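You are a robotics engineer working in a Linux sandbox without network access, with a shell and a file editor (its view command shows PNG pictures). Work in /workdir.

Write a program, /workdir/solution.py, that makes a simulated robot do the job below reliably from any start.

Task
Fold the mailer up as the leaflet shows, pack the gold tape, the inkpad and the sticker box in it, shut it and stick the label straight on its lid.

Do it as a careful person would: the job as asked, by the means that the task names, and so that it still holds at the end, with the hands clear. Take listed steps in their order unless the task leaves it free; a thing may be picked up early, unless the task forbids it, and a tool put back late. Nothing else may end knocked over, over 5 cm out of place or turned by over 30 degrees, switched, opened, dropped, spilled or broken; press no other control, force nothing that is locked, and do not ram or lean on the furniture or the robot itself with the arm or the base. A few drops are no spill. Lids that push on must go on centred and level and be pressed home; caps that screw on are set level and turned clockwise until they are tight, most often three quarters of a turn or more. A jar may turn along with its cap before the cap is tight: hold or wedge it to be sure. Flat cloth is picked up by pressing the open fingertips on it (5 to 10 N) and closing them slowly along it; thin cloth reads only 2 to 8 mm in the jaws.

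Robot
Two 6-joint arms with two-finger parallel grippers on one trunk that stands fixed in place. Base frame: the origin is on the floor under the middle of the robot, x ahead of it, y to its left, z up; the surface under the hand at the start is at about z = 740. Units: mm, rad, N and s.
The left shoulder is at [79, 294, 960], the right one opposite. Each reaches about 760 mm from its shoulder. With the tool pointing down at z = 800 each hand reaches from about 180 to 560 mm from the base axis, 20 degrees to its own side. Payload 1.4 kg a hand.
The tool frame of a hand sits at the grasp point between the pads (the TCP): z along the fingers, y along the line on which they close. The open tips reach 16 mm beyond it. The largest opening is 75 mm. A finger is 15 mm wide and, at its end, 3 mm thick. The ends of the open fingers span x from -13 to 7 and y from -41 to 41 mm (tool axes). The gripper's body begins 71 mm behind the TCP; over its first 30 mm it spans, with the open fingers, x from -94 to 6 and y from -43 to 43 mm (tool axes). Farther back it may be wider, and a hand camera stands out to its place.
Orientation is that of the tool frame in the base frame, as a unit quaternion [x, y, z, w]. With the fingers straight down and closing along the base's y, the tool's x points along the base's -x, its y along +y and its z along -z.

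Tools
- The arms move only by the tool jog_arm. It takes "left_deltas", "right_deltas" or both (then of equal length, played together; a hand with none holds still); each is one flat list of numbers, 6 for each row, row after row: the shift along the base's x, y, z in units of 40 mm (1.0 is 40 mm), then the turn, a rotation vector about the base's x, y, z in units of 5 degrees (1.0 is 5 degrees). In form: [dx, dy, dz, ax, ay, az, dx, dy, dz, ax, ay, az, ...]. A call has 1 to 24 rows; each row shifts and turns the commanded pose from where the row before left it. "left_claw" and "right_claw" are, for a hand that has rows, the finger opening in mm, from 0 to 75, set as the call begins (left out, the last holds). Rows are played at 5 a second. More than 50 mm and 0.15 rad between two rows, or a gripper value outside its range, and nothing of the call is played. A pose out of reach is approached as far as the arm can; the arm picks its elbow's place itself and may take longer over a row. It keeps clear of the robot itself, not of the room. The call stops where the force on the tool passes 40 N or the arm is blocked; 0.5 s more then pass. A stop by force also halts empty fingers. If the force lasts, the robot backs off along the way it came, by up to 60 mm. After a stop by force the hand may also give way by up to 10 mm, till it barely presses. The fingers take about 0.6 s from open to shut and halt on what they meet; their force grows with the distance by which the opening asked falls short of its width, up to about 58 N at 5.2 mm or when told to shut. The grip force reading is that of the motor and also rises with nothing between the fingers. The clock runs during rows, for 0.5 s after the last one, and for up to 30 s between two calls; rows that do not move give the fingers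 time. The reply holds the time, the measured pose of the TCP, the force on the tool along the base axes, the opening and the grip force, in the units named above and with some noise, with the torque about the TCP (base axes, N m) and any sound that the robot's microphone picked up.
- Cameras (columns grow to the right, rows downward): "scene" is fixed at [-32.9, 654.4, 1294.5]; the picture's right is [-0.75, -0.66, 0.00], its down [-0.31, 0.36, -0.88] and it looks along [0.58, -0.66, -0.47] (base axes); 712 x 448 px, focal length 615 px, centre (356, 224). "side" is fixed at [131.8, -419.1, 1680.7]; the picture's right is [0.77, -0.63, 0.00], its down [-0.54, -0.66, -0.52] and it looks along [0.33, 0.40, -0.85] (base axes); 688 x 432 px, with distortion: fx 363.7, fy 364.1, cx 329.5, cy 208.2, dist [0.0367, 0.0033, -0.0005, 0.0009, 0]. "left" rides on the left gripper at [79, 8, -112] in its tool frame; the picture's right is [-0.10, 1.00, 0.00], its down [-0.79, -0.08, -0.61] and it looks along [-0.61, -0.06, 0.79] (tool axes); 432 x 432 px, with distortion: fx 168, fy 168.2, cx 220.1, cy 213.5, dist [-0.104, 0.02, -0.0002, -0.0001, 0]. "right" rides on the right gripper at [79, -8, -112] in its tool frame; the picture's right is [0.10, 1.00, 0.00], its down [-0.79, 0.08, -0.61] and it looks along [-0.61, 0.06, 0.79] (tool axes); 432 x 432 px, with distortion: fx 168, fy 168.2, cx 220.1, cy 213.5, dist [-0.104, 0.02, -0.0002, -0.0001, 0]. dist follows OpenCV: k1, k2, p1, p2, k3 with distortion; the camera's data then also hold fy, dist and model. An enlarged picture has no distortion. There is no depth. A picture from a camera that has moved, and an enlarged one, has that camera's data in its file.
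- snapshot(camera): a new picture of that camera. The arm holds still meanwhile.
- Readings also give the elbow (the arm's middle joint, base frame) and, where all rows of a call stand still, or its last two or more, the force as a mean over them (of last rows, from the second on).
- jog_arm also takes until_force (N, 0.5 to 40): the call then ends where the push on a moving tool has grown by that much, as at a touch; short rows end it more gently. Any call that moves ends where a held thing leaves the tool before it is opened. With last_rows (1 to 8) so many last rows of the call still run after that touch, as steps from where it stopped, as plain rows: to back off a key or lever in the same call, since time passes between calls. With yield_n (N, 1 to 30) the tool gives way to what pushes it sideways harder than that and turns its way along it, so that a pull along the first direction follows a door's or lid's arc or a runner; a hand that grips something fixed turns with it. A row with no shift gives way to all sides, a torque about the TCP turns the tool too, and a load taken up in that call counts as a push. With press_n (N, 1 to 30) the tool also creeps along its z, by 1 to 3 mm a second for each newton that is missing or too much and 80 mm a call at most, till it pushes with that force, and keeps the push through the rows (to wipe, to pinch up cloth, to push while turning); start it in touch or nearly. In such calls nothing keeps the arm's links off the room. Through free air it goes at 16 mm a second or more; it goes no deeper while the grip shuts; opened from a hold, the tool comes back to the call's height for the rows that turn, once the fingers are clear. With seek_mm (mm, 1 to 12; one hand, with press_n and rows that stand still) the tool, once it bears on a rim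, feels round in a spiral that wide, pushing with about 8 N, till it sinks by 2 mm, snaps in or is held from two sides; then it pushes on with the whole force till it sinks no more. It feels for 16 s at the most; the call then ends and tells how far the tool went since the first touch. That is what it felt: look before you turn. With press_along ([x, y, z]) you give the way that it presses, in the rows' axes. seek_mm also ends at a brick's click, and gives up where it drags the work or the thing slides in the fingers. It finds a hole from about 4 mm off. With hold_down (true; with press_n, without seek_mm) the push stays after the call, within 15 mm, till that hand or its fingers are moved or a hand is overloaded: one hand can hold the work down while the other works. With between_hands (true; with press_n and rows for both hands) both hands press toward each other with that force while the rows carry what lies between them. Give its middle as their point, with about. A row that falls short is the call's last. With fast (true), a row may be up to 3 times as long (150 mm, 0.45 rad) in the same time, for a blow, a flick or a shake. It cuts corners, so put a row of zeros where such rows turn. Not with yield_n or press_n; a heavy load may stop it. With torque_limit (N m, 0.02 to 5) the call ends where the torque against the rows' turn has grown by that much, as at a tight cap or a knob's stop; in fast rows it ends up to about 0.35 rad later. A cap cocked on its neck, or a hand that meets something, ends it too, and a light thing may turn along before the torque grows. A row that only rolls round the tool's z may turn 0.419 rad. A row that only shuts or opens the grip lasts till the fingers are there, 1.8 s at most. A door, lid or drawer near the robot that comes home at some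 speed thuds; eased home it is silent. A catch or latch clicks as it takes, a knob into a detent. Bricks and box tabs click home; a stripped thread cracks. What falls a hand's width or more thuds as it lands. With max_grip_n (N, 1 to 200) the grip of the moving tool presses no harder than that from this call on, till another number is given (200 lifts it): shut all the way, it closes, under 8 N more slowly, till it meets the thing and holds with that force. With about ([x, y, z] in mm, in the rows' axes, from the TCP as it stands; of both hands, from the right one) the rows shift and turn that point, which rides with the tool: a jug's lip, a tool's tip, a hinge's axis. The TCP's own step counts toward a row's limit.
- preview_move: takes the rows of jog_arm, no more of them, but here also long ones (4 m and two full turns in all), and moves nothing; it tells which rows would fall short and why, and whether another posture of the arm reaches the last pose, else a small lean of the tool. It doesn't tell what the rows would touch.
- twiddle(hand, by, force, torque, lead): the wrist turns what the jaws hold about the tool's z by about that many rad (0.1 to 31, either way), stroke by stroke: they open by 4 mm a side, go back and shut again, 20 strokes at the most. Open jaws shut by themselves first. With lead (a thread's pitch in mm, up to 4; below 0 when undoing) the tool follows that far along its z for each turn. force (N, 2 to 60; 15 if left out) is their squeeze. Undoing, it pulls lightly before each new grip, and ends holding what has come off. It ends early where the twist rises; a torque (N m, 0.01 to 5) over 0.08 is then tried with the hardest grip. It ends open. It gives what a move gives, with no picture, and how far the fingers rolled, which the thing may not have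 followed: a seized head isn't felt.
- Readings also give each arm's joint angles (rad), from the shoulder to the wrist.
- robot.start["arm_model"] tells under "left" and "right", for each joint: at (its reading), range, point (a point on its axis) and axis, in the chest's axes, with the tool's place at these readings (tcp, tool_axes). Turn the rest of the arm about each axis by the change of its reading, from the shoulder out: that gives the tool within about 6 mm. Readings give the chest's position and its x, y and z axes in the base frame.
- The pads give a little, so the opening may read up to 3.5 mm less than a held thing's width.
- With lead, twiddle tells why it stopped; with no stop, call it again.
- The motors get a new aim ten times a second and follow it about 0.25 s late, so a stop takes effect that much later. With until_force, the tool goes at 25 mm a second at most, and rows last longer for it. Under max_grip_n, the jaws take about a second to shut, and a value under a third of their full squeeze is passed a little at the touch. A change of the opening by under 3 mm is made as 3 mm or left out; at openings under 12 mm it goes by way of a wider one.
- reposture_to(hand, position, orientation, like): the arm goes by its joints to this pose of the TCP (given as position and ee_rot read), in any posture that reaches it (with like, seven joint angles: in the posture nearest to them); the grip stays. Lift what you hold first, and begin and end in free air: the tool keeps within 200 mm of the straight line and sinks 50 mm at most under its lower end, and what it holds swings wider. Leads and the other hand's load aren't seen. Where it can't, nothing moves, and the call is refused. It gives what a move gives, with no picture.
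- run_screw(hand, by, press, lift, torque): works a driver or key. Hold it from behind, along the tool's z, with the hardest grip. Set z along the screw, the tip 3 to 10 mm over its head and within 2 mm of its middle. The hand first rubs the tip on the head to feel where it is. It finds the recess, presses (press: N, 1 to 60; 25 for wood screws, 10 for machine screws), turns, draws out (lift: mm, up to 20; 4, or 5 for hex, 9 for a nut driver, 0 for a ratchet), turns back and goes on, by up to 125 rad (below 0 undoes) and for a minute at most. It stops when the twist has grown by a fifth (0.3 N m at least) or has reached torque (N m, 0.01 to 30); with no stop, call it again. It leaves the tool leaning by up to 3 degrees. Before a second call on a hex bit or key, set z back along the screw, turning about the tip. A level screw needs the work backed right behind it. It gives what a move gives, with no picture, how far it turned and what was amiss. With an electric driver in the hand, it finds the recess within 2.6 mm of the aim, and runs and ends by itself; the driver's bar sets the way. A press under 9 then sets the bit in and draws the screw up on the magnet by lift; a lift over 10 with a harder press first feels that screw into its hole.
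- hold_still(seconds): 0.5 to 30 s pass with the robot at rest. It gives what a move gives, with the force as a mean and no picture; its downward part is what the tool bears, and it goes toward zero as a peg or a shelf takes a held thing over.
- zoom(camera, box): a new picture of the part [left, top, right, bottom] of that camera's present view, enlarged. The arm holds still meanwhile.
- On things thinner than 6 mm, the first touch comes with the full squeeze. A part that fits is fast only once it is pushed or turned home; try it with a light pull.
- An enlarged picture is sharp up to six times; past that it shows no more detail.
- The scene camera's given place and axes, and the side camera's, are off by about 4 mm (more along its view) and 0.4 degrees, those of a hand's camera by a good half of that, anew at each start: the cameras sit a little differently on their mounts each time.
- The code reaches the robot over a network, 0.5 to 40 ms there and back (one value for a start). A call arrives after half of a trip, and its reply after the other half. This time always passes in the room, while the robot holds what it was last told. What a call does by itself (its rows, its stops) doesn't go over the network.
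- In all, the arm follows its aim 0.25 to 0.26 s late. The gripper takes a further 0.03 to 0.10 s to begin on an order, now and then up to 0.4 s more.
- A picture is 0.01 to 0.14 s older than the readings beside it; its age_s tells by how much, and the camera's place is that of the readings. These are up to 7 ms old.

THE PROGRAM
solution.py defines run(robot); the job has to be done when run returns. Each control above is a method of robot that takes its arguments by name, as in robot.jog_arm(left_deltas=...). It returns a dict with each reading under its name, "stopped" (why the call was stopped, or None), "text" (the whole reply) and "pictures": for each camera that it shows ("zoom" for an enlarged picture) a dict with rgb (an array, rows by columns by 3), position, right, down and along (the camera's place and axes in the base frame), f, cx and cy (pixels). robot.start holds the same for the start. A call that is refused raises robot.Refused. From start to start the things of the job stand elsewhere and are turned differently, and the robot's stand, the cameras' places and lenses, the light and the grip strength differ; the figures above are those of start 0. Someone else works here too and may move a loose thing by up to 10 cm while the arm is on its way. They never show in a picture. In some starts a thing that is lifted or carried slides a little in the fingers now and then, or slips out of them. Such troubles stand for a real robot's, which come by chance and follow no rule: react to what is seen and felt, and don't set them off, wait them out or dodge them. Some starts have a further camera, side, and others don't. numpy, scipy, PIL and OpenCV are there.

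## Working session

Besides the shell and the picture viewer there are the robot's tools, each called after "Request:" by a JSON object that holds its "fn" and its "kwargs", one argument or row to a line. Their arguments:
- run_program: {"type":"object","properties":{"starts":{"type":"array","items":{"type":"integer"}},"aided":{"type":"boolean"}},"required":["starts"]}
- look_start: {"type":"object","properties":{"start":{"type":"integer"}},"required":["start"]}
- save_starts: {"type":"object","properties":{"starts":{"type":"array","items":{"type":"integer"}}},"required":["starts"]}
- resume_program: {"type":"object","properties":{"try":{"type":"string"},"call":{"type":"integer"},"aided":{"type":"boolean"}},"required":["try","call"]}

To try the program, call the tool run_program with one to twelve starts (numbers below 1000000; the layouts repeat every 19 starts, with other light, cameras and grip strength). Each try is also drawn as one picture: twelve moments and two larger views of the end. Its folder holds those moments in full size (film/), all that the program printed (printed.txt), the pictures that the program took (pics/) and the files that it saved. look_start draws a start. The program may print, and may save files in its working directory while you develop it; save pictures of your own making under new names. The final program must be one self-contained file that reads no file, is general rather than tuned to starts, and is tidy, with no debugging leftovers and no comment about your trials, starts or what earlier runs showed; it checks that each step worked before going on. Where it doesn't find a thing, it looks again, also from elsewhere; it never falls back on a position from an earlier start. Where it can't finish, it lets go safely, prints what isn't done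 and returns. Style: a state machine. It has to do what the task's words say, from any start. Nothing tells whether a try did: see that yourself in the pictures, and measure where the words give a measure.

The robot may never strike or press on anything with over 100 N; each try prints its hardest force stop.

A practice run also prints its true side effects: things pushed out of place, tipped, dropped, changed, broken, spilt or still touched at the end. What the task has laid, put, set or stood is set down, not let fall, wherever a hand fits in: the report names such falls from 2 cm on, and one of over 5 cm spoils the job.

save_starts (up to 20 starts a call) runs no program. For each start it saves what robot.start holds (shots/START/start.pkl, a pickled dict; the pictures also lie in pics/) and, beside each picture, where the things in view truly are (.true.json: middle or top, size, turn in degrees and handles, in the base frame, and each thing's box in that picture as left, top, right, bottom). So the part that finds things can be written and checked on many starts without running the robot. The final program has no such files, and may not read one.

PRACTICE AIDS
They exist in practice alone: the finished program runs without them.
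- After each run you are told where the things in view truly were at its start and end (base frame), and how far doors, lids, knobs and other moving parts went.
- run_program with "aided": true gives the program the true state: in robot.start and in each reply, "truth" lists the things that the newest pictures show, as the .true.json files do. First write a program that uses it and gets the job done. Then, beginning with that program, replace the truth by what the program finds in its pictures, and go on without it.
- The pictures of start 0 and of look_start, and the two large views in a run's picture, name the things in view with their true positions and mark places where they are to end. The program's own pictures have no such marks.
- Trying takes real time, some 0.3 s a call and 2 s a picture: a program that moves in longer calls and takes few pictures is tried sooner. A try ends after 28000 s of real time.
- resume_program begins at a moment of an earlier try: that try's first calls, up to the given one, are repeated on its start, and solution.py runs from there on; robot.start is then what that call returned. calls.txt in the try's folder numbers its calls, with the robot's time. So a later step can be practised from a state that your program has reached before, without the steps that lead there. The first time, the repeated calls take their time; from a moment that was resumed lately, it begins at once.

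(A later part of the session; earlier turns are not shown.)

Request:
{"fn": "run_program", "kwargs": {
  "starts": [1,3,4,6,7,11,14,18],
  "aided": true
}}

```text
start 1: the program ran to its end; ended at 1339 s after 787 calls; force stops 0; side effects: none; picture: runs/092_start1/film.png
truly, at the start (base frame, mm): mailer middle [554.0, 4.0, 753.0], turned 65.0 degrees; gold tape middle [442.0, 327.0, 760.0], turned -55.0 degrees; mailer inside top [550.0, 6.0, 755.0], turned 65.0 degrees; inkpad middle [641.0, 362.0, 760.0], turned -141.0 degrees; sticker box middle [535.0, 409.0, 760.0], turned -59.0 degrees; label middle [552.0, -266.0, 827.0], turned -86.0 degrees; mailer left lid wing middle [374.0, -21.0, 753.0], turned to 0.0 degrees (shut 90.0, open 0.0); mailer tuck flap middle [350.0, 98.0, 753.0], turned to -0.0 degrees (shut 90.0, open 0.0); mailer left back ear middle [439.0, -64.0, 753.0], turned to 0.0 degrees (shut 90.0, open 0.0); mailer right lid wing middle [455.0, 157.0, 753.0], turned to 0.0 degrees (shut 90.0, open 0.0); mailer lid middle [415.0, 68.0, 753.0], turned to -0.0 degrees (shut 90.0, open 0.0); mailer back wall middle [484.0, 36.0, 753.0], turned to -0.0 degrees (shut 90.0, open 0.0); mailer left inner wall middle [481.0, -153.0, 753.0], turned to -0.0 degrees (shut 90.0, open 0.0); mailer left wall top middle [493.0, -128.0, 753.0], turned to -0.0 degrees (shut 90.0, open 0.0); mailer left outer wall middle [505.0, -102.0, 753.0], turned to 0.0 degrees (shut 90.0, open 0.0); mailer right back ear middle [531.0, 135.0, 753.0], turned to 0.0 degrees (shut 90.0, open 0.0)
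truly, at the end (base frame, mm): mailer middle [409.0, 21.0, 753.0], turned -94.0 degrees; gold tape middle [406.0, 9.0, 763.0], turned -130.0 degrees; mailer inside top [413.0, 21.0, 755.0], turned -94.0 degrees; inkpad middle [401.0, -33.0, 763.0], turned 85.0 degrees; sticker box middle [407.0, 63.0, 763.0], turned 176.0 degrees; label middle [410.0, 20.0, 804.0], turned -93.0 degrees; mailer left wall top middle [414.0, 109.0, 804.0], turned to 93.0 degrees (shut 90.0, open 0.0); mailer right wall top middle [403.0, -66.0, 805.0], turned to 90.0 degrees (shut 90.0, open 0.0); mailer left front ear middle [385.0, 111.0, 778.0], turned to 89.4 degrees (shut 90.0, open 0.0); mailer left outer wall middle [415.0, 112.0, 779.0], turned to 89.5 degrees (shut 90.0, open 0.0); mailer right front ear middle [373.0, -64.0, 778.0], turned to 89.4 degrees (shut 90.0, open 0.0); mailer right outer wall middle [402.0, -70.0, 779.0], turned to 89.4 degrees (shut 90.0, open 0.0); mailer left lid wing middle [414.0, 101.0, 784.0], turned to 88.9 degrees (shut 90.0, open 0.0); mailer left inner wall middle [414.0, 105.0, 779.0], turned to 86.2 degrees (shut 90.0, open 0.0); mailer right inner wall middle [403.0, -63.0, 780.0], turned to 89.2 degrees (shut 90.0, open 0.0); mailer right lid wing middle [404.0, -58.0, 784.0], turned to 90.2 degrees (shut 90.0, open 0.0)
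truly, parts that move: mailer left lid wing turns from 90 (shut) to 0 (open) degrees: 0 at the start, 0 to 150.3 on the way, 88.9 at the end; mailer tuck flap turns from 90 (shut) to 0 (open) degrees: -0 at the start, -0.1 to 126.5 on the way, 88 at the end; mailer left back ear turns from 90 (shut) to 0 (open) degrees: 0 at the start, -22.5 to 138.6 on the way, 89.4 at the end; mailer right lid wing turns from 90 (shut) to 0 (open) degrees: 0 at the start, -2.7 to 152.5 on the way, 90.2 at the end; mailer lid turns from 90 (shut) to 0 (open) degrees: -0 at the start, -4.6 to 91.5 on the way, 91.4 at the end; mailer back wall turns from 90 (shut) to 0 (open) degrees: -0 at the start, -0 to 147.7 on the way, 91.2 at the end; mailer left inner wall turns from 90 (shut) to 0 (open) degrees: -0 at the start, -0 to 108.8 on the way, 86.2 at the end; mailer left wall top turns from 90 (shut) to 0 (open) degrees: -0 at the start, -0 to 99.1 on the way, 93 at the end

start 3: the program ran to its end; ended at 1166 s after 685 calls; force stops 0; side effects: none; picture: runs/092_start3/film.png
truly, at the start (base frame, mm): mailer middle [411.0, 23.0, 753.0], turned -89.0 degrees; gold tape middle [512.0, 368.0, 760.0], turned -58.0 degrees; mailer inside top [415.0, 23.0, 755.0], turned -89.0 degrees; inkpad middle [635.0, 299.0, 760.0], turned -61.0 degrees; sticker box middle [556.0, 181.0, 760.0], turned 89.0 degrees; label middle [520.0, -266.0, 827.0], turned -89.0 degrees; mailer right front ear middle [337.0, -88.0, 753.0], turned to -0.0 degrees (shut 90.0, open 0.0); mailer front wall middle [334.0, 21.0, 753.0], turned to 0.0 degrees (shut 90.0, open 0.0); mailer right outer wall middle [413.0, -94.0, 753.0], turned to 0.0 degrees (shut 90.0, open 0.0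); mailer right wall top middle [413.0, -123.0, 753.0], turned to -0.0 degrees (shut 90.0, open 0.0); mailer right inner wall middle [414.0, -151.0, 753.0], turned to -0.0 degrees (shut 90.0, open 0.0); mailer left front ear middle [334.0, 131.0, 753.0], turned to -0.0 degrees (shut 90.0, open 0.0); mailer right back ear middle [488.0, -86.0, 753.0], turned to 0.0 degrees (shut 90.0, open 0.0); mailer back wall middle [488.0, 24.0, 753.0], turned to -0.0 degrees (shut 90.0, open 0.0); blue project board middle [484.0, 24.0, 746.0], turned -89.0 degrees; mailer left outer wall middle [409.0, 139.0, 753.0], turned to 0.0 degrees (shut 90.0, open 0.0)
truly, at the end (base frame, mm): mailer middle [399.0, 24.0, 753.0], turned -93.0 degrees; gold tape middle [398.0, 15.0, 763.0], turned -141.0 degrees; mailer inside top [403.0, 24.0, 755.0], turned -93.0 degrees; inkpad middle [394.0, -31.0, 763.0], turned 176.0 degrees; sticker box middle [397.0, 64.0, 763.0], turned -2.0 degrees; label middle [399.0, 24.0, 804.0], turned -93.0 degrees; mailer left wall top middle [404.0, 112.0, 804.0], turned to 91.4 degrees (shut 90.0, open 0.0); mailer right wall top middle [394.0, -63.0, 804.0], turned to 92.0 degrees (shut 90.0, open 0.0); mailer left front ear middle [374.0, 113.0, 778.0], turned to 89.4 degrees (shut 90.0, open 0.0); mailer left outer wall middle [404.0, 115.0, 779.0], turned to 89.4 degrees (shut 90.0, open 0.0); mailer left lid wing middle [404.0, 104.0, 784.0], turned to 88.7 degrees (shut 90.0, open 0.0); mailer left inner wall middle [404.0, 108.0, 780.0], turned to 87.8 degrees (shut 90.0, open 0.0); mailer right front ear middle [365.0, -62.0, 778.0], turned to 89.4 degrees (shut 90.0, open 0.0); mailer right outer wall middle [394.0, -67.0, 779.0], turned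 to 89.5 degrees (shut 90.0, open 0.0); mailer right lid wing middle [395.0, -55.0, 784.0], turned to 88.7 degrees (shut 90.0, open 0.0); mailer right inner wall middle [395.0, -59.0, 780.0], turned to 87.2 degrees (shut 90.0, open 0.0)
truly, parts that move: mailer right front ear turns from 90 (shut) to 0 (open) degrees: -0 at the start, -11.2 to 147.8 on the way, 89.4 at the end; mailer front wall turns from 90 (shut) to 0 (open) degrees: 0 at the start, 0 to 140 on the way, 89.2 at the end; mailer right outer wall turns from 90 (shut) to 0 (open) degrees: 0 at the start, 0 to 90.5 on the way, 89.5 at the end; mailer right wall top turns from 90 (shut) to 0 (open) degrees: -0 at the start, -0 to 99.7 on the way, 92 at the end; mailer right inner wall turns from 90 (shut) to 0 (open) degrees: -0 at the start, -0 to 109.6 on the way, 87.2 at the end; mailer left front ear turns from 90 (shut) to 0 (open) degrees: -0 at the start, -11.2 to 147.5 on the way, 89.4 at the end; mailer right back ear turns from 90 (shut) to 0 (open) degrees: 0 at the start, -21.8 to 141.6 on the way, 89.4 at the end; mailer back wall turns from 90 (shut) to 0 (open) degrees: -0 at the start, -0 to 145.8 on the way, 91.3 at the end
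raise walls: a move was out of reach

start 4: the program ran to its end; ended at 161 s after 112 calls; force stops 0; side effects: none; picture: runs/092_start4/film.png
truly, at the start (base frame, mm): mailer middle [262.0, -26.0, 753.0], turned -89.0 degrees; gold tape middle [516.0, 193.0, 760.0], turned 162.0 degrees; mailer inside top [266.0, -26.0, 755.0], turned -89.0 degrees; inkpad middle [422.0, 306.0, 760.0], turned -100.0 degrees; sticker box middle [480.0, 290.0, 760.0], turned 177.0 degrees; label middle [371.0, -314.0, 827.0], turned -89.0 degrees; mailer right outer wall middle [264.0, -142.0, 753.0], turned to 0.0 degrees (shut 90.0, open 0.0); mailer back wall middle [339.0, -25.0, 753.0], turned to -0.0 degrees (shut 90.0, open 0.0); mailer front wall middle [185.0, -27.0, 753.0], turned to 0.0 degrees (shut 90.0, open 0.0); mailer right back ear middle [340.0, -134.0, 753.0], turned to 0.0 degrees (shut 90.0, open 0.0); mailer right wall top middle [265.0, -171.0, 753.0], turned to -0.0 degrees (shut 90.0, open 0.0); mailer right front ear middle [188.0, -137.0, 753.0], turned to -0.0 degrees (shut 90.0, open 0.0); blue project board middle [335.0, -25.0, 746.0], turned -89.0 degrees; mailer left inner wall middle [259.0, 148.0, 753.0], turned to -0.0 degrees (shut 90.0, open 0.0); mailer left back ear middle [336.0, 85.0, 753.0], turned to 0.0 degrees (shut 90.0, open 0.0); mailer left wall top middle [260.0, 120.0, 753.0], turned to -0.0 degrees (shut 90.0, open 0.0)
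truly, at the end (base frame, mm): mailer middle [262.0, -26.0, 753.0], turned -89.0 degrees; gold tape middle [516.0, 193.0, 760.0], turned 162.0 degrees; mailer inside top [266.0, -26.0, 755.0], turned -89.0 degrees; inkpad middle [422.0, 306.0, 760.0], turned -100.0 degrees; sticker box middle [480.0, 290.0, 760.0], turned 177.0 degrees; label middle [371.0, -314.0, 827.0], turned -89.0 degrees; mailer right wall top middle [265.0, -171.0, 753.0], turned to -0.0 degrees (shut 90.0, open 0.0); mailer right outer wall middle [264.0, -142.0, 753.0], turned to 0.0 degrees (shut 90.0, open 0.0); mailer right inner wall middle [265.0, -199.0, 753.0], turned to -0.0 degrees (shut 90.0, open 0.0); mailer right back ear middle [340.0, -134.0, 753.0], turned to 0.0 degrees (shut 90.0, open 0.0); mailer right front ear middle [188.0, -137.0, 753.0], turned to -0.0 degrees (shut 90.0, open 0.0); mailer right lid wing middle [417.0, -121.0, 753.0], turned to 0.0 degrees (shut 90.0, open 0.0); mailer back wall middle [339.0, -25.0, 753.0], turned to -0.0 degrees (shut 90.0, open 0.0); blue project board middle [335.0, -25.0, 746.0], turned -89.0 degrees; mailer front wall middle [185.0, -27.0, 753.0], turned to 0.0 degrees (shut 90.0, open 0.0); mailer left outer wall middle [260.0, 91.0, 753.0], turned to 0.0 degrees (shut 90.0, open 0.0)
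truly, parts that move: mailer right outer wall turns from 90 (shut) to 0 (open) degrees: 0 at the start, 0 to 0 on the way, 0 at the end; mailer back wall turns from 90 (shut) to 0 (open) degrees: -0 at the start, -0 to -0 on the way, -0 at the end; mailer front wall turns from 90 (shut) to 0 (open) degrees: 0 at the start, 0 to 0 on the way, 0 at the end; mailer right back ear turns from 90 (shut) to 0 (open) degrees: 0 at the start, 0 to 0 on the way, 0 at the end; mailer right wall top turns from 90 (shut) to 0 (open) degrees: -0 at the start, -0 to -0 on the way, -0 at the end; mailer right front ear turns from 90 (shut) to 0 (open) degrees: -0 at the start, -0 to -0 on the way, -0 at the end; mailer left inner wall turns from 90 (shut) to 0 (open) degrees: -0 at the start, -0 to -0 on the way, -0 at the end; mailer left back ear turns from 90 (shut) to 0 (open) degrees: 0 at the start, 0 to 0 on the way, 0 at the end
survey: the gold tape is not in sight
survey: the gold tape is not in sight
survey: the gold tape is not in sight
Not done: survey, arrange, raise walls, front wall, back wall, left ears, left wall, left tab, right ears, right wall, right tab, turn box, first good, second good, third good, left wing, right wing, flap, lid, peel label, stick label

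start 6: the program ran to its end; ended at 1166 s after 666 calls; force stops 0; side effects: none; picture: runs/092_start6/film.png
truly, at the start (base frame, mm): mailer middle [429.0, 58.0, 753.0], turned -90.0 degrees; gold tape middle [530.0, 298.0, 760.0], turned 48.0 degrees; mailer inside top [433.0, 58.0, 755.0], turned -90.0 degrees; inkpad middle [439.0, 300.0, 760.0], turned -68.0 degrees; sticker box middle [507.0, 403.0, 760.0], turned -3.0 degrees; label middle [531.0, -233.0, 827.0], turned -90.0 degrees; mailer right front ear middle [353.0, -52.0, 753.0], turned to -0.0 degrees (shut 90.0, open 0.0); mailer left front ear middle [354.0, 168.0, 753.0], turned to -0.0 degrees (shut 90.0, open 0.0); mailer front wall middle [352.0, 58.0, 753.0], turned to 0.0 degrees (shut 90.0, open 0.0); mailer left inner wall middle [430.0, 231.0, 753.0], turned to -0.0 degrees (shut 90.0, open 0.0); mailer left wall top middle [430.0, 203.0, 753.0], turned to -0.0 degrees (shut 90.0, open 0.0); mailer right outer wall middle [428.0, -59.0, 753.0], turned to 0.0 degrees (shut 90.0, open 0.0); mailer right wall top middle [428.0, -88.0, 753.0], turned to -0.0 degrees (shut 90.0, open 0.0); mailer right inner wall middle [428.0, -116.0, 753.0], turned to -0.0 degrees (shut 90.0, open 0.0); mailer left outer wall middle [430.0, 174.0, 753.0], turned to 0.0 degrees (shut 90.0, open 0.0); mailer right back ear middle [504.0, -53.0, 753.0], turned to 0.0 degrees (shut 90.0, open 0.0)
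truly, at the end (base frame, mm): mailer middle [411.0, 15.0, 753.0], turned -81.0 degrees; gold tape middle [418.0, -38.0, 763.0], turned -9.0 degrees; mailer inside top [415.0, 16.0, 755.0], turned -81.0 degrees; inkpad middle [409.0, 7.0, 763.0], turned -171.0 degrees; sticker box middle [400.0, 50.0, 763.0], turned -81.0 degrees; label middle [411.0, 14.0, 804.0], turned -82.0 degrees; mailer right wall top middle [424.0, -72.0, 804.0], turned to 92.4 degrees (shut 90.0, open 0.0); mailer left wall top middle [398.0, 102.0, 804.0], turned to 90.6 degrees (shut 90.0, open 0.0); mailer right front ear middle [395.0, -76.0, 778.0], turned to 89.4 degrees (shut 90.0, open 0.0); mailer left front ear middle [368.0, 97.0, 778.0], turned to 89.4 degrees (shut 90.0, open 0.0); mailer right outer wall middle [425.0, -75.0, 779.0], turned to 89.5 degrees (shut 90.0, open 0.0); mailer left outer wall middle [397.0, 105.0, 779.0], turned to 89.4 degrees (shut 90.0, open 0.0); mailer right lid wing middle [423.0, -64.0, 784.0], turned to 88.7 degrees (shut 90.0, open 0.0); mailer right inner wall middle [424.0, -68.0, 780.0], turned to 86.8 degrees (shut 90.0, open 0.0); mailer left lid wing middle [399.0, 94.0, 784.0], turned to 88.7 degrees (shut 90.0, open 0.0); mailer left inner wall middle [398.0, 98.0, 780.0], turned to 88.6 degrees (shut 90.0, open 0.0)
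truly, parts that move: mailer right front ear turns from 90 (shut) to 0 (open) degrees: -0 at the start, -18.2 to 150 on the way, 89.4 at the end; mailer left front ear turns from 90 (shut) to 0 (open) degrees: -0 at the start, -18.2 to 149.2 on the way, 89.4 at the end; mailer front wall turns from 90 (shut) to 0 (open) degrees: 0 at the start, 0 to 142.7 on the way, 89.2 at the end; mailer left inner wall turns from 90 (shut) to 0 (open) degrees: -0 at the start, -0 to 110.6 on the way, 88.6 at the end; mailer left wall top turns from 90 (shut) to 0 (open) degrees: -0 at the start, -0 to 96.5 on the way, 90.6 at the end; mailer right outer wall turns from 90 (shut) to 0 (open) degrees: 0 at the start, -0.2 to 90.5 on the way, 89.5 at the end; mailer right wall top turns from 90 (shut) to 0 (open) degrees: -0 at the start, -0 to 99.6 on the way, 92.4 at the end; mailer right inner wall turns from 90 (shut) to 0 (open) degrees: -0 at the start, -0 to 109.2 on the way, 86.8 at the end
second good: the inkpad has slipped out of the fingers
third good: the sticker box has slipped out of the fingers

start 7: the program ran to its end; ended at 1096 s after 629 calls; force stops 0; side effects: none; picture: runs/092_start7/film.png
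truly, at the start (base frame, mm): mailer middle [370.0, -105.0, 753.0], turned -103.0 degrees; gold tape middle [531.0, 175.0, 760.0], turned -51.0 degrees; mailer inside top [374.0, -106.0, 755.0], turned -103.0 degrees; inkpad middle [599.0, 266.0, 760.0], turned -102.0 degrees; sticker box middle [493.0, 320.0, 760.0], turned 131.0 degrees; label middle [455.0, -350.0, 827.0], turned -92.0 degrees; mailer front wall middle [295.0, -87.0, 753.0], turned to 0.0 degrees (shut 90.0, open 0.0); mailer right front ear middle [272.0, -194.0, 753.0], turned to -0.0 degrees (shut 90.0, open 0.0); mailer right outer wall middle [344.0, -218.0, 753.0], turned to 0.0 degrees (shut 90.0, open 0.0); mailer right wall top middle [337.0, -246.0, 753.0], turned to -0.0 degrees (shut 90.0, open 0.0); mailer back wall middle [445.0, -122.0, 753.0], turned to -0.0 degrees (shut 90.0, open 0.0); mailer left front ear middle [321.0, 19.0, 753.0], turned to -0.0 degrees (shut 90.0, open 0.0); blue project board middle [434.0, -60.0, 746.0], turned -92.0 degrees; mailer left outer wall middle [397.0, 9.0, 753.0], turned to 0.0 degrees (shut 90.0, open 0.0); mailer right back ear middle [419.0, -229.0, 753.0], turned to 0.0 degrees (shut 90.0, open 0.0); mailer right inner wall middle [331.0, -273.0, 753.0], turned to -0.0 degrees (shut 90.0, open 0.0)
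truly, at the end (base frame, mm): mailer middle [305.0, 58.0, 754.0], turned -64.0 degrees; gold tape middle [319.0, 38.0, 763.0], turned -86.0 degrees; mailer inside top [309.0, 60.0, 755.0], turned -64.0 degrees; inkpad middle [333.0, 2.0, 763.0], turned -154.0 degrees; sticker box middle [290.0, 97.0, 763.0], turned 114.0 degrees; label middle [455.0, -351.0, 827.0], turned -92.0 degrees; mailer left lid wing middle [287.0, 138.0, 848.0], turned to 90.0 degrees (shut 90.0, open 0.0); mailer left wall top middle [266.0, 137.0, 804.0], turned to 91.1 degrees (shut 90.0, open 0.0); mailer right lid wing middle [362.0, -11.0, 849.0], turned to 65.1 degrees (shut 90.0, open 0.0); mailer left front ear middle [240.0, 124.0, 777.0], turned to 89.4 degrees (shut 90.0, open 0.0); mailer left outer wall middle [265.0, 140.0, 779.0], turned to 89.5 degrees (shut 90.0, open 0.0); mailer left inner wall middle [268.0, 133.0, 780.0], turned to 88.1 degrees (shut 90.0, open 0.0); mailer right wall top middle [344.0, -21.0, 804.0], turned to 95.1 degrees (shut 90.0, open 0.0); mailer left back ear middle [292.0, 149.0, 777.0], turned to 89.4 degrees (shut 90.0, open 0.0); mailer right front ear middle [318.0, -33.0, 777.0], turned to 89.4 degrees (shut 90.0, open 0.0); mailer right outer wall middle [345.0, -24.0, 779.0], turned to 89.5 degrees (shut 90.0, open 0.0)
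truly, parts that move: mailer front wall turns from 90 (shut) to 0 (open) degrees: 0 at the start, 0 to 142.6 on the way, 90.9 at the end; mailer right front ear turns from 90 (shut) to 0 (open) degrees: -0 at the start, -17.9 to 146.8 on the way, 89.4 at the end; mailer right outer wall turns from 90 (shut) to 0 (open) degrees: 0 at the start, -0.3 to 90.5 on the way, 89.5 at the end; mailer right wall top turns from 90 (shut) to 0 (open) degrees: -0 at the start, -0 to 99.6 on the way, 95.1 at the end; mailer back wall turns from 90 (shut) to 0 (open) degrees: -0 at the start, -0 to 148.5 on the way, 91.4 at the end; mailer left front ear turns from 90 (shut) to 0 (open) degrees: -0 at the start, -17.9 to 146.5 on the way, 89.4 at the end; mailer left outer wall turns from 90 (shut) to 0 (open) degrees: 0 at the start, 0 to 90.5 on the way, 89.5 at the end; mailer right back ear turns from 90 (shut) to 0 (open) degrees: 0 at the start, -28.5 to 140 on the way, 89.4 at the end
raise walls: a move was out of reach
lid: a move was stopped in row 15 (left hand): the arm was blocked (hand on something outside); the commanded pose is now the measured one
flap: the right hand has no room for this
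flap: the right hand has no room for this
Not done: flap, lid, peel label, stick label

start 11: the program ran to its end; ended at 293 s after 177 calls; force stops 0; side effects: none; picture: runs/092_start11/film.png
truly, at the start (base frame, mm): mailer middle [323.0, -12.0, 753.0], turned -87.0 degrees; gold tape middle [335.0, 349.0, 760.0], turned 71.0 degrees; mailer inside top [327.0, -12.0, 755.0], turned -87.0 degrees; inkpad middle [561.0, 263.0, 760.0], turned -34.0 degrees; sticker box middle [480.0, 362.0, 760.0], turned 172.0 degrees; label middle [444.0, -295.0, 827.0], turned -87.0 degrees; mailer front wall middle [247.0, -16.0, 753.0], turned to 0.0 degrees (shut 90.0, open 0.0); mailer right front ear middle [254.0, -126.0, 753.0], turned to -0.0 degrees (shut 90.0, open 0.0); mailer right outer wall middle [330.0, -128.0, 753.0], turned to 0.0 degrees (shut 90.0, open 0.0); mailer right wall top middle [332.0, -157.0, 753.0], turned to -0.0 degrees (shut 90.0, open 0.0); mailer back wall middle [400.0, -7.0, 753.0], turned to -0.0 degrees (shut 90.0, open 0.0); mailer left front ear middle [241.0, 93.0, 753.0], turned to -0.0 degrees (shut 90.0, open 0.0); blue project board middle [396.0, -8.0, 746.0], turned -87.0 degrees; mailer left outer wall middle [317.0, 104.0, 753.0], turned to 0.0 degrees (shut 90.0, open 0.0); mailer right back ear middle [405.0, -117.0, 753.0], turned to 0.0 degrees (shut 90.0, open 0.0); mailer right inner wall middle [333.0, -185.0, 753.0], turned to -0.0 degrees (shut 90.0, open 0.0)
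truly, at the end (base frame, mm): mailer middle [323.0, -11.0, 753.0], turned -87.0 degrees; gold tape middle [335.0, 349.0, 760.0], turned 71.0 degrees; mailer inside top [327.0, -11.0, 755.0], turned -87.0 degrees; inkpad middle [561.0, 263.0, 760.0], turned -34.0 degrees; sticker box middle [480.0, 362.0, 760.0], turned 172.0 degrees; label middle [444.0, -296.0, 827.0], turned -87.0 degrees; mailer right inner wall middle [330.0, -184.0, 755.0], turned to -0.0 degrees (shut 90.0, open 0.0); mailer left inner wall middle [315.0, 162.0, 755.0], turned to -0.0 degrees (shut 90.0, open 0.0); mailer right wall top middle [329.0, -156.0, 754.0], turned to -0.0 degrees (shut 90.0, open 0.0); mailer left wall top middle [316.0, 134.0, 754.0], turned to -0.0 degrees (shut 90.0, open 0.0); mailer left front ear middle [242.0, 95.0, 754.0], turned to -0.0 degrees (shut 90.0, open 0.0); mailer right front ear middle [252.0, -124.0, 754.0], turned to -0.0 degrees (shut 90.0, open 0.0); mailer right outer wall middle [328.0, -127.0, 754.0], turned to 1.0 degrees (shut 90.0, open 0.0); mailer left outer wall middle [318.0, 105.0, 754.0], turned to 1.0 degrees (shut 90.0, open 0.0); mailer right back ear middle [402.0, -117.0, 759.0], turned to 0.0 degrees (shut 90.0, open 0.0); mailer left back ear middle [393.0, 102.0, 759.0], turned to 0.0 degrees (shut 90.0, open 0.0)
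truly, parts that move: mailer front wall turns from 90 (shut) to 0 (open) degrees: 0 at the start, 0 to 5.1 on the way, 0.9 at the end; mailer right front ear turns from 90 (shut) to 0 (open) degrees: -0 at the start, -0 to -0 on the way, -0 at the end; mailer right outer wall turns from 90 (shut) to 0 (open) degrees: 0 at the start, 0 to 1 on the way, 1 at the end; mailer right wall top turns from 90 (shut) to 0 (open) degrees: -0 at the start, -0 to -0 on the way, -0 at the end; mailer back wall turns from 90 (shut) to 0 (open) degrees: -0 at the start, -0 to 42.8 on the way, 13.8 at the end; mailer left front ear turns from 90 (shut) to 0 (open) degrees: -0 at the start, -0 to -0 on the way, -0 at the end; mailer left outer wall turns from 90 (shut) to 0 (open) degrees: 0 at the start, 0 to 2.4 on the way, 1 at the end; mailer right back ear turns from 90 (shut) to 0 (open) degrees: 0 at the start, 0 to 0 on the way, 0 at the end
raise walls: a move was out of reach
raise walls: a move was out of reach
raise walls: a move was out of reach
Not done: raise walls, front wall, back wall, left ears, left wall, left tab, right ears, right wall, right tab, turn box, first good, second good, third good, left wing, right wing, flap, lid, peel label, stick label

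start 14: the program ran to its end; ended at 1066 s after 616 calls; force stops 0; side effects: none; picture: runs/092_start14/film.png
truly, at the start (base frame, mm): mailer middle [430.0, 93.0, 753.0], turned -89.0 degrees; gold tape middle [555.0, 457.0, 760.0], turned 120.0 degrees; mailer inside top [434.0, 93.0, 755.0], turned -89.0 degrees; inkpad middle [437.0, 343.0, 760.0], turned 31.0 degrees; sticker box middle [598.0, 255.0, 760.0], turned 179.0 degrees; label middle [539.0, -195.0, 827.0], turned -89.0 degrees; mailer right front ear middle [356.0, -18.0, 753.0], turned to -0.0 degrees (shut 90.0, open 0.0); mailer left front ear middle [352.0, 201.0, 753.0], turned to -0.0 degrees (shut 90.0, open 0.0); mailer front wall middle [353.0, 91.0, 753.0], turned to 0.0 degrees (shut 90.0, open 0.0); mailer right outer wall middle [432.0, -24.0, 753.0], turned to 0.0 degrees (shut 90.0, open 0.0); mailer right wall top middle [432.0, -52.0, 753.0], turned to -0.0 degrees (shut 90.0, open 0.0); mailer left inner wall middle [426.0, 266.0, 753.0], turned to -0.0 degrees (shut 90.0, open 0.0); mailer left wall top middle [427.0, 238.0, 753.0], turned to -0.0 degrees (shut 90.0, open 0.0); mailer right inner wall middle [433.0, -80.0, 753.0], turned to -0.0 degrees (shut 90.0, open 0.0); mailer left outer wall middle [427.0, 209.0, 753.0], turned to 0.0 degrees (shut 90.0, open 0.0); mailer right back ear middle [507.0, -15.0, 753.0], turned to 0.0 degrees (shut 90.0, open 0.0)
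truly, at the end (base frame, mm): mailer middle [418.0, 24.0, 753.0], turned -93.0 degrees; gold tape middle [415.0, 19.0, 763.0], turned 26.0 degrees; mailer inside top [422.0, 23.0, 755.0], turned -93.0 degrees; inkpad middle [419.0, 63.0, 763.0], turned -92.0 degrees; sticker box middle [411.0, -30.0, 763.0], turned 86.0 degrees; label middle [415.0, 26.0, 804.0], turned -93.0 degrees; mailer left wall top middle [423.0, 111.0, 805.0], turned to 90.4 degrees (shut 90.0, open 0.0); mailer right wall top middle [414.0, -64.0, 805.0], turned to 89.3 degrees (shut 90.0, open 0.0); mailer left front ear middle [394.0, 113.0, 778.0], turned to 89.4 degrees (shut 90.0, open 0.0); mailer right front ear middle [384.0, -62.0, 778.0], turned to 89.4 degrees (shut 90.0, open 0.0); mailer left outer wall middle [423.0, 114.0, 779.0], turned to 89.4 degrees (shut 90.0, open 0.0); mailer right outer wall middle [413.0, -67.0, 779.0], turned to 89.4 degrees (shut 90.0, open 0.0); mailer left lid wing middle [423.0, 103.0, 784.0], turned to 88.7 degrees (shut 90.0, open 0.0); mailer left inner wall middle [423.0, 107.0, 780.0], turned to 88.7 degrees (shut 90.0, open 0.0); mailer right inner wall middle [414.0, -60.0, 780.0], turned to 89.9 degrees (shut 90.0, open 0.0); mailer right lid wing middle [414.0, -56.0, 784.0], turned to 88.7 degrees (shut 90.0, open 0.0)
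truly, parts that move: mailer right front ear turns from 90 (shut) to 0 (open) degrees: -0 at the start, -19.5 to 140.7 on the way, 89.4 at the end; mailer left front ear turns from 90 (shut) to 0 (open) degrees: -0 at the start, -19.5 to 151.4 on the way, 89.4 at the end; mailer front wall turns from 90 (shut) to 0 (open) degrees: 0 at the start, 0 to 143.2 on the way, 89.2 at the end; mailer right outer wall turns from 90 (shut) to 0 (open) degrees: 0 at the start, -0.2 to 90.5 on the way, 89.4 at the end; mailer right wall top turns from 90 (shut) to 0 (open) degrees: -0 at the start, -0 to 99.7 on the way, 89.3 at the end; mailer left inner wall turns from 90 (shut) to 0 (open) degrees: -0 at the start, -0 to 110.1 on the way, 88.7 at the end; mailer left wall top turns from 90 (shut) to 0 (open) degrees: -0 at the start, -0 to 99 on the way, 90.4 at the end; mailer right inner wall turns from 90 (shut) to 0 (open) degrees: -0 at the start, -0 to 109.9 on the way, 89.9 at the end

start 18: the program ran to its end; ended at 159 s after 112 calls; force stops 0; side effects: none; picture: runs/092_start18/film.png
truly, at the start (base frame, mm): mailer middle [431.0, 55.0, 753.0], turned -104.0 degrees; gold tape middle [674.0, 172.0, 760.0], turned 73.0 degrees; mailer inside top [435.0, 54.0, 755.0], turned -104.0 degrees; inkpad middle [563.0, 386.0, 760.0], turned 44.0 degrees; sticker box middle [668.0, 253.0, 760.0], turned 131.0 degrees; label middle [524.0, -233.0, 827.0], turned -90.0 degrees; mailer left front ear middle [385.0, 180.0, 753.0], turned to -0.0 degrees (shut 90.0, open 0.0); mailer right front ear middle [331.0, -32.0, 753.0], turned to -0.0 degrees (shut 90.0, open 0.0); mailer left inner wall middle [475.0, 223.0, 753.0], turned to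 -0.0 degrees (shut 90.0, open 0.0); mailer left wall top middle [468.0, 196.0, 753.0], turned to -0.0 degrees (shut 90.0, open 0.0); mailer left outer wall middle [460.0, 168.0, 753.0], turned to 0.0 degrees (shut 90.0, open 0.0); mailer front wall middle [357.0, 74.0, 753.0], turned to 0.0 degrees (shut 90.0, open 0.0); mailer right wall top middle [395.0, -86.0, 753.0], turned to -0.0 degrees (shut 90.0, open 0.0); mailer right inner wall middle [388.0, -113.0, 753.0], turned to -0.0 degrees (shut 90.0, open 0.0); mailer right outer wall middle [402.0, -58.0, 753.0], turned to 0.0 degrees (shut 90.0, open 0.0); mailer left back ear middle [532.0, 142.0, 753.0], turned to 0.0 degrees (shut 90.0, open 0.0)
truly, at the end (base frame, mm): mailer middle [431.0, 55.0, 753.0], turned -104.0 degrees; gold tape middle [674.0, 172.0, 760.0], turned 73.0 degrees; mailer inside top [435.0, 54.0, 755.0], turned -104.0 degrees; inkpad middle [563.0, 386.0, 760.0], turned 44.0 degrees; sticker box middle [668.0, 253.0, 760.0], turned 131.0 degrees; label middle [524.0, -233.0, 827.0], turned -90.0 degrees; mailer right inner wall middle [388.0, -113.0, 753.0], turned to -0.0 degrees (shut 90.0, open 0.0); mailer right wall top middle [395.0, -86.0, 753.0], turned to -0.0 degrees (shut 90.0, open 0.0); mailer right outer wall middle [402.0, -58.0, 753.0], turned to 0.0 degrees (shut 90.0, open 0.0); mailer right front ear middle [331.0, -32.0, 753.0], turned to -0.0 degrees (shut 90.0, open 0.0); mailer right back ear middle [477.0, -70.0, 753.0], turned to 0.0 degrees (shut 90.0, open 0.0); mailer front wall middle [357.0, 74.0, 753.0], turned to 0.0 degrees (shut 90.0, open 0.0); mailer left outer wall middle [460.0, 168.0, 753.0], turned to 0.0 degrees (shut 90.0, open 0.0);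 blue project board middle [492.0, 57.0, 746.0], turned -90.0 degrees; mailer back wall middle [506.0, 36.0, 753.0], turned to -0.0 degrees (shut 90.0, open 0.0); mailer left front ear middle [385.0, 180.0, 753.0], turned to -0.0 degrees (shut 90.0, open 0.0)
truly, parts that move: mailer left front ear turns from 90 (shut) to 0 (open) degrees: -0 at the start, -0 to -0 on the way, -0 at the end; mailer right front ear turns from 90 (shut) to 0 (open) degrees: -0 at the start, -0 to -0 on the way, -0 at the end; mailer left inner wall turns from 90 (shut) to 0 (open) degrees: -0 at the start, -0 to -0 on the way, -0 at the end; mailer left wall top turns from 90 (shut) to 0 (open) degrees: -0 at the start, -0 to -0 on the way, -0 at the end; mailer left outer wall turns from 90 (shut) to 0 (open) degrees: 0 at the start, 0 to 0 on the way, 0 at the end; mailer front wall turns from 90 (shut) to 0 (open) degrees: 0 at the start, 0 to 0 on the way, 0 at the end; mailer right wall top turns from 90 (shut) to 0 (open) degrees: -0 at the start, -0 to -0 on the way, -0 at the end; mailer right inner wall turns from 90 (shut) to 0 (open) degrees: -0 at the start, -0 to -0 on the way, -0 at the end
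survey: the gold tape is not in sight
survey: the gold tape is not in sight
survey: the gold tape is not in sight
Not done: survey, arrange, raise walls, front wall, back wall, left ears, left wall, left tab, right ears, right wall, right tab, turn box, first good, second good, third good, left wing, right wing, flap, lid, peel label, stick label
```

```bash
cd /workdir && cat > .gitignore <<'E'
runs/
shots/
pics/
start0/
__pycache__/
E
git add -A >/dev/null 2>&1; git -c user.name=me -c user.email=me@x commit -qm "first complete chain" && echo committed; cat tools/build.py; cat src/dev.py; cat exp/common.py
```

```text
#!/usr/bin/env python3
"""build.py exp/file.py [checkpoint.pkl]  -> solution.py for an experiment"""
import sys,glob,base64,zlib
src=''.join(open(f).read() for f in sorted(glob.glob('/workdir/src/[a-z]_*.py')))+open('/workdir/src/dev.py').read()+open('/workdir/exp/common.py').read()+'\n\n'+open('/workdir/exp/prim.py').read()+'\n\n'+open(sys.argv[1]).read()
res=base64.b64encode(zlib.compress(open(sys.argv[2],'rb').read())).decode() if len(sys.argv)>2 else ''
open('/workdir/solution.py','w').write(src+f'\nRESUME = {res!r}\n')
compile(src,'solution.py','exec')


# ================================================================ DEV ONLY
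import pickle, base64, zlib, time, traceback, json
np.set_printoptions(precision=1, suppress=True, linewidth=220)
TN = {"front": "front wall", "back": "back wall", "lid": "lid", "flap": "tuck flap"}
for _s in ("left ", "right "):
    TN.update({_s + "front ear": _s + "front ear", _s + "back ear": _s + "back ear", _s + "wing": _s + "lid wing",
               _s + "outer": _s + "outer wall", _s + "top": _s + "wall top", _s + "inner": _s + "inner wall"})
SHORT = {n: (''.join(w[0] for w in n.split()).upper() if ' ' in n else n) for n in HINGES}


class Tap:
    """Counts calls, keeps the last truth, prints unusual replies."""
    def __init__(self, robot, n=0):
        self._r, self.n, self.start, self.Refused = robot, n, robot.start, robot.Refused
        self.truth = robot.start.get('truth') or []
        self.t = 0; self.truths = []
    def __getattr__(self, name):
        if name.startswith('__'): raise AttributeError(name)
        def call(**kw):
            r = getattr(self._r, name)(**kw)
            self.n += 1
            if r.get('truth'): self.truth = r['truth']
            if name in ('zoom', 'snapshot'): self.truths.append(r.get('truth') or [])
            self.t = r.get('time', self.t)
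            if name not in ('zoom', 'snapshot', 'preview_move'):
                self.last = r
                for line in r['text'].split('\n'):
                    if not line.startswith(('time', 'left_', 'right_', 'chest', 'left joints allow', 'right joints allow', 'stops so far')):
                        log('   !', self.n, line[:150])
            return r
        return call


def truth_of(tr):
    T = {t['name']: t for t in tr}
    return T, {n: T['mailer ' + TN[n]]['now'] for n in TN if 'mailer ' + TN[n] in T}


def overlay(view, mailer, name, scale=2):
    im = cv2.resize(view.rgb.astype('u1')[:, :, ::-1], None, fx=scale, fy=scale, interpolation=cv2.INTER_CUBIC)
    if hasattr(view, 'marks'):
        for p, o, f in zip(*view.marks):
            cv2.circle(im, tuple(np.round((p + .5) * scale - .5).astype(int).tolist()), 1, (0, 255, 0) if f and abs(o) < 1 else (0, 0, 255), -1)
    cv2.imwrite(name, im)


class _P(pickle.Pickler):
    def persistent_id(self, o):
        if isinstance(o, Tap): return 'tap'
        if isinstance(o, type) and globals().get(o.__name__) is o and o.__module__ == Tap.__module__: return 'cls:' + o.__name__


def dump(obj, name):
    with open(name, 'wb') as f: _P(f).dump(obj)


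def undump(data, tap):
    import io
    u = pickle.Unpickler(io.BytesIO(data)); u.persistent_load = lambda p: tap if p == 'tap' else globals()[p[4:]]
    return u.load()


def log(*a):
    t = ' '.join(np.array2string(x, precision=1, separator=',').replace(' ', '').replace('.,', ',').replace('.]', ']') if isinstance(x, np.ndarray) else str(x) for x in a)
    if DRY or 'envsrc' in log.__code__.co_filename: print(t)
    else:
        with open('log.txt', 'a') as f: f.write(t + '\n')


def trace():
    return traceback.format_exc().split("\n")[-2][:200] + ' ' + ' '.join(f'{f.name}:{f.lineno}' for f in traceback.extract_tb(__import__("sys").exc_info()[2])[1:])
DRY = False


class Lab(Job):
    def truth(s):
        T, A = truth_of(s.robot.truth); m = T.get('mailer')
        return A, m and vec(*m['centre'], wrapped(m['yaw'] + 90, 360), m['tilt'])
    def S(s, tag, arm=None, sync=False, p=(0, 0, 40), rad=200):
        if arm and not isinstance(arm, str): s.view(arm.name)
        else:
            cam = arm or ('side' if 'side' in s.fixed else 'scene'); v = s.fixed[cam]; P = carry(s.mailer.frame, p); u = v.project(P); h = v.focal[0] * rad / np.linalg.norm(P - v.eye)
            s.view(cam, np.r_[np.maximum(u - [h, h * .63], 0), np.minimum(u + [h, h * .63], v.size)])
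        A, m = s.truth()
        log('#%d' % s.robot.n, tag, s.brief(A), m)
        if sync:
            for n, a in A.items(): s.mailer.expect(n, a, .5)
            if m is not None: s.belief.reset('place', m[[0, 1, 3]], .5)
        return A
    LOUD = 0
    def before(s, views):
        keep = [v.rgb for v in views]
        for v in views: v.rgb = v.rgb.astype('u1')
        dump((views, s.mailer, s.robot.truths[-len(views):]), f'v{s.robot.n}.pkl')
        for v, k in zip(views, keep): v.rgb = k
    def report(s, views, seen):
        s.robot.truth = sum(s.robot.truths[-len(views):], [])
        A, m = s.truth()
        log('#%d' % s.robot.n, 'saw', '%.2f' % seen, s.brief(A), ' '.join(f'{SHORT[n]}={a:.0f}({s.mailer.angle(n):.0f})' for n, a in A.items() if abs(s.mailer.angle(n) - a) > 3.5), *(['at', s.belief['place']] if m is None else ['at', m[[0, 1, 3]], 'err', s.belief['place'] - m[[0, 1, 3]]]))
    def brief(s, A):
        old = s.__dict__.setdefault('told', {}); new = {n: a for n, a in A.items() if abs(a - old.get(n, 0)) > 2}; old.update(new)
        return ' '.join(f'{SHORT[n]}={a:.0f}' for n, a in new.items())
    def W(s, a, level=0):
        M = inverse(s.mailer.frame)
        if level <= s.LOUD: log('    ', a.name[0], (M @ a.hand())[:3, 3].round(), 'miss', (M[:3, :3] @ (a.hand()[:3, 3] - a.goal()[:3, 3])).round(), 'F', a.force.round(), 'w', a.width)
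    def L(s, tag, arm):
        for c in ('scene', 'side')[:1 + ('side' in s.fixed)]: s.close_up(c, arm.hand()[:3, 3] + 20 * X, 90)
        s.robot.truth = sum(s.robot.truths[-2:], []); T, A = truth_of(s.robot.truth)
        log('#%d' % s.robot.n, tag, *[vec(*t['centre'], t['yaw'], *t['foot_top_z'][:2 * (n == 'label')]) for n, t in T.items() if 'label' in n], arm.hand()[:3, 3])
    STOP = None
    def entering(s, name):
        s.mark(name.replace(' ', '_') + ('%d' % s.attempts[name] if s.attempts[name] else ''))
        return name == s.STOP or sum(s.attempts.values()) - len(+s.attempts) > 4 or s.robot.t > 1500
    def mark(s, name):
        dump((s, s.robot.n), f'ck_{name}.pkl'); log('==', name, s.robot.n, 't %.0f' % s.robot.t)
    def setup(s):
        for v in s.fixed.values(): v.rgb = None
    def found(s, name, views, near, reach, place, fit):
        T = truth_of(sum(s.robot.truths[-len(views):], []))[0]; t = T.get(name)
        keep = [v.rgb for v in views]
        for v in views: v.rgb = v.rgb.astype('u1')
        dump((name, views, near, reach, t), f'f{s.robot.n}{name[0]}.pkl')
        for v, k in zip(views, keep): v.rgb = k
        log('#%d' % s.robot.n, name, '%.2f' % fit, vec(*(place[:2, 3] - t['centre'][:2]), wrapped(heading(place) / DEG - t['yaw'], 90) * (name[0] != 'g')) if t else place[:2, 3].round())


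def run(robot):
    tap = Tap(robot)
    if RESUME: lab, tap.n = undump(zlib.decompress(base64.b64decode(RESUME)), tap)
    else: lab = Lab(tap); lab.setup()
    try:
        experiment(lab, lab.rig, lab.left, lab.right)
    except Exception:
        log(trace()); print(trace())


def why(s, plan, touch=()):
    q = None
    for k in plan.keys:
        q = plan.arm.solve(k.frame, q); S = Shape(plan.arm, q, k.width)
        d = sorted((round(S.distance(p, [j for j in range(10) if j != i])), SHORT[n], i) for n, p in s.room.card(k.angles).items() for i in range(10) if not (n in touch and i in FINGERTIPS))
        log(vec(*(k.angles or {}).values()).round(), carry(inverse(s.mailer.frame), k.frame[:3, 3]).round(), d[:3])bash: git: command not found
```

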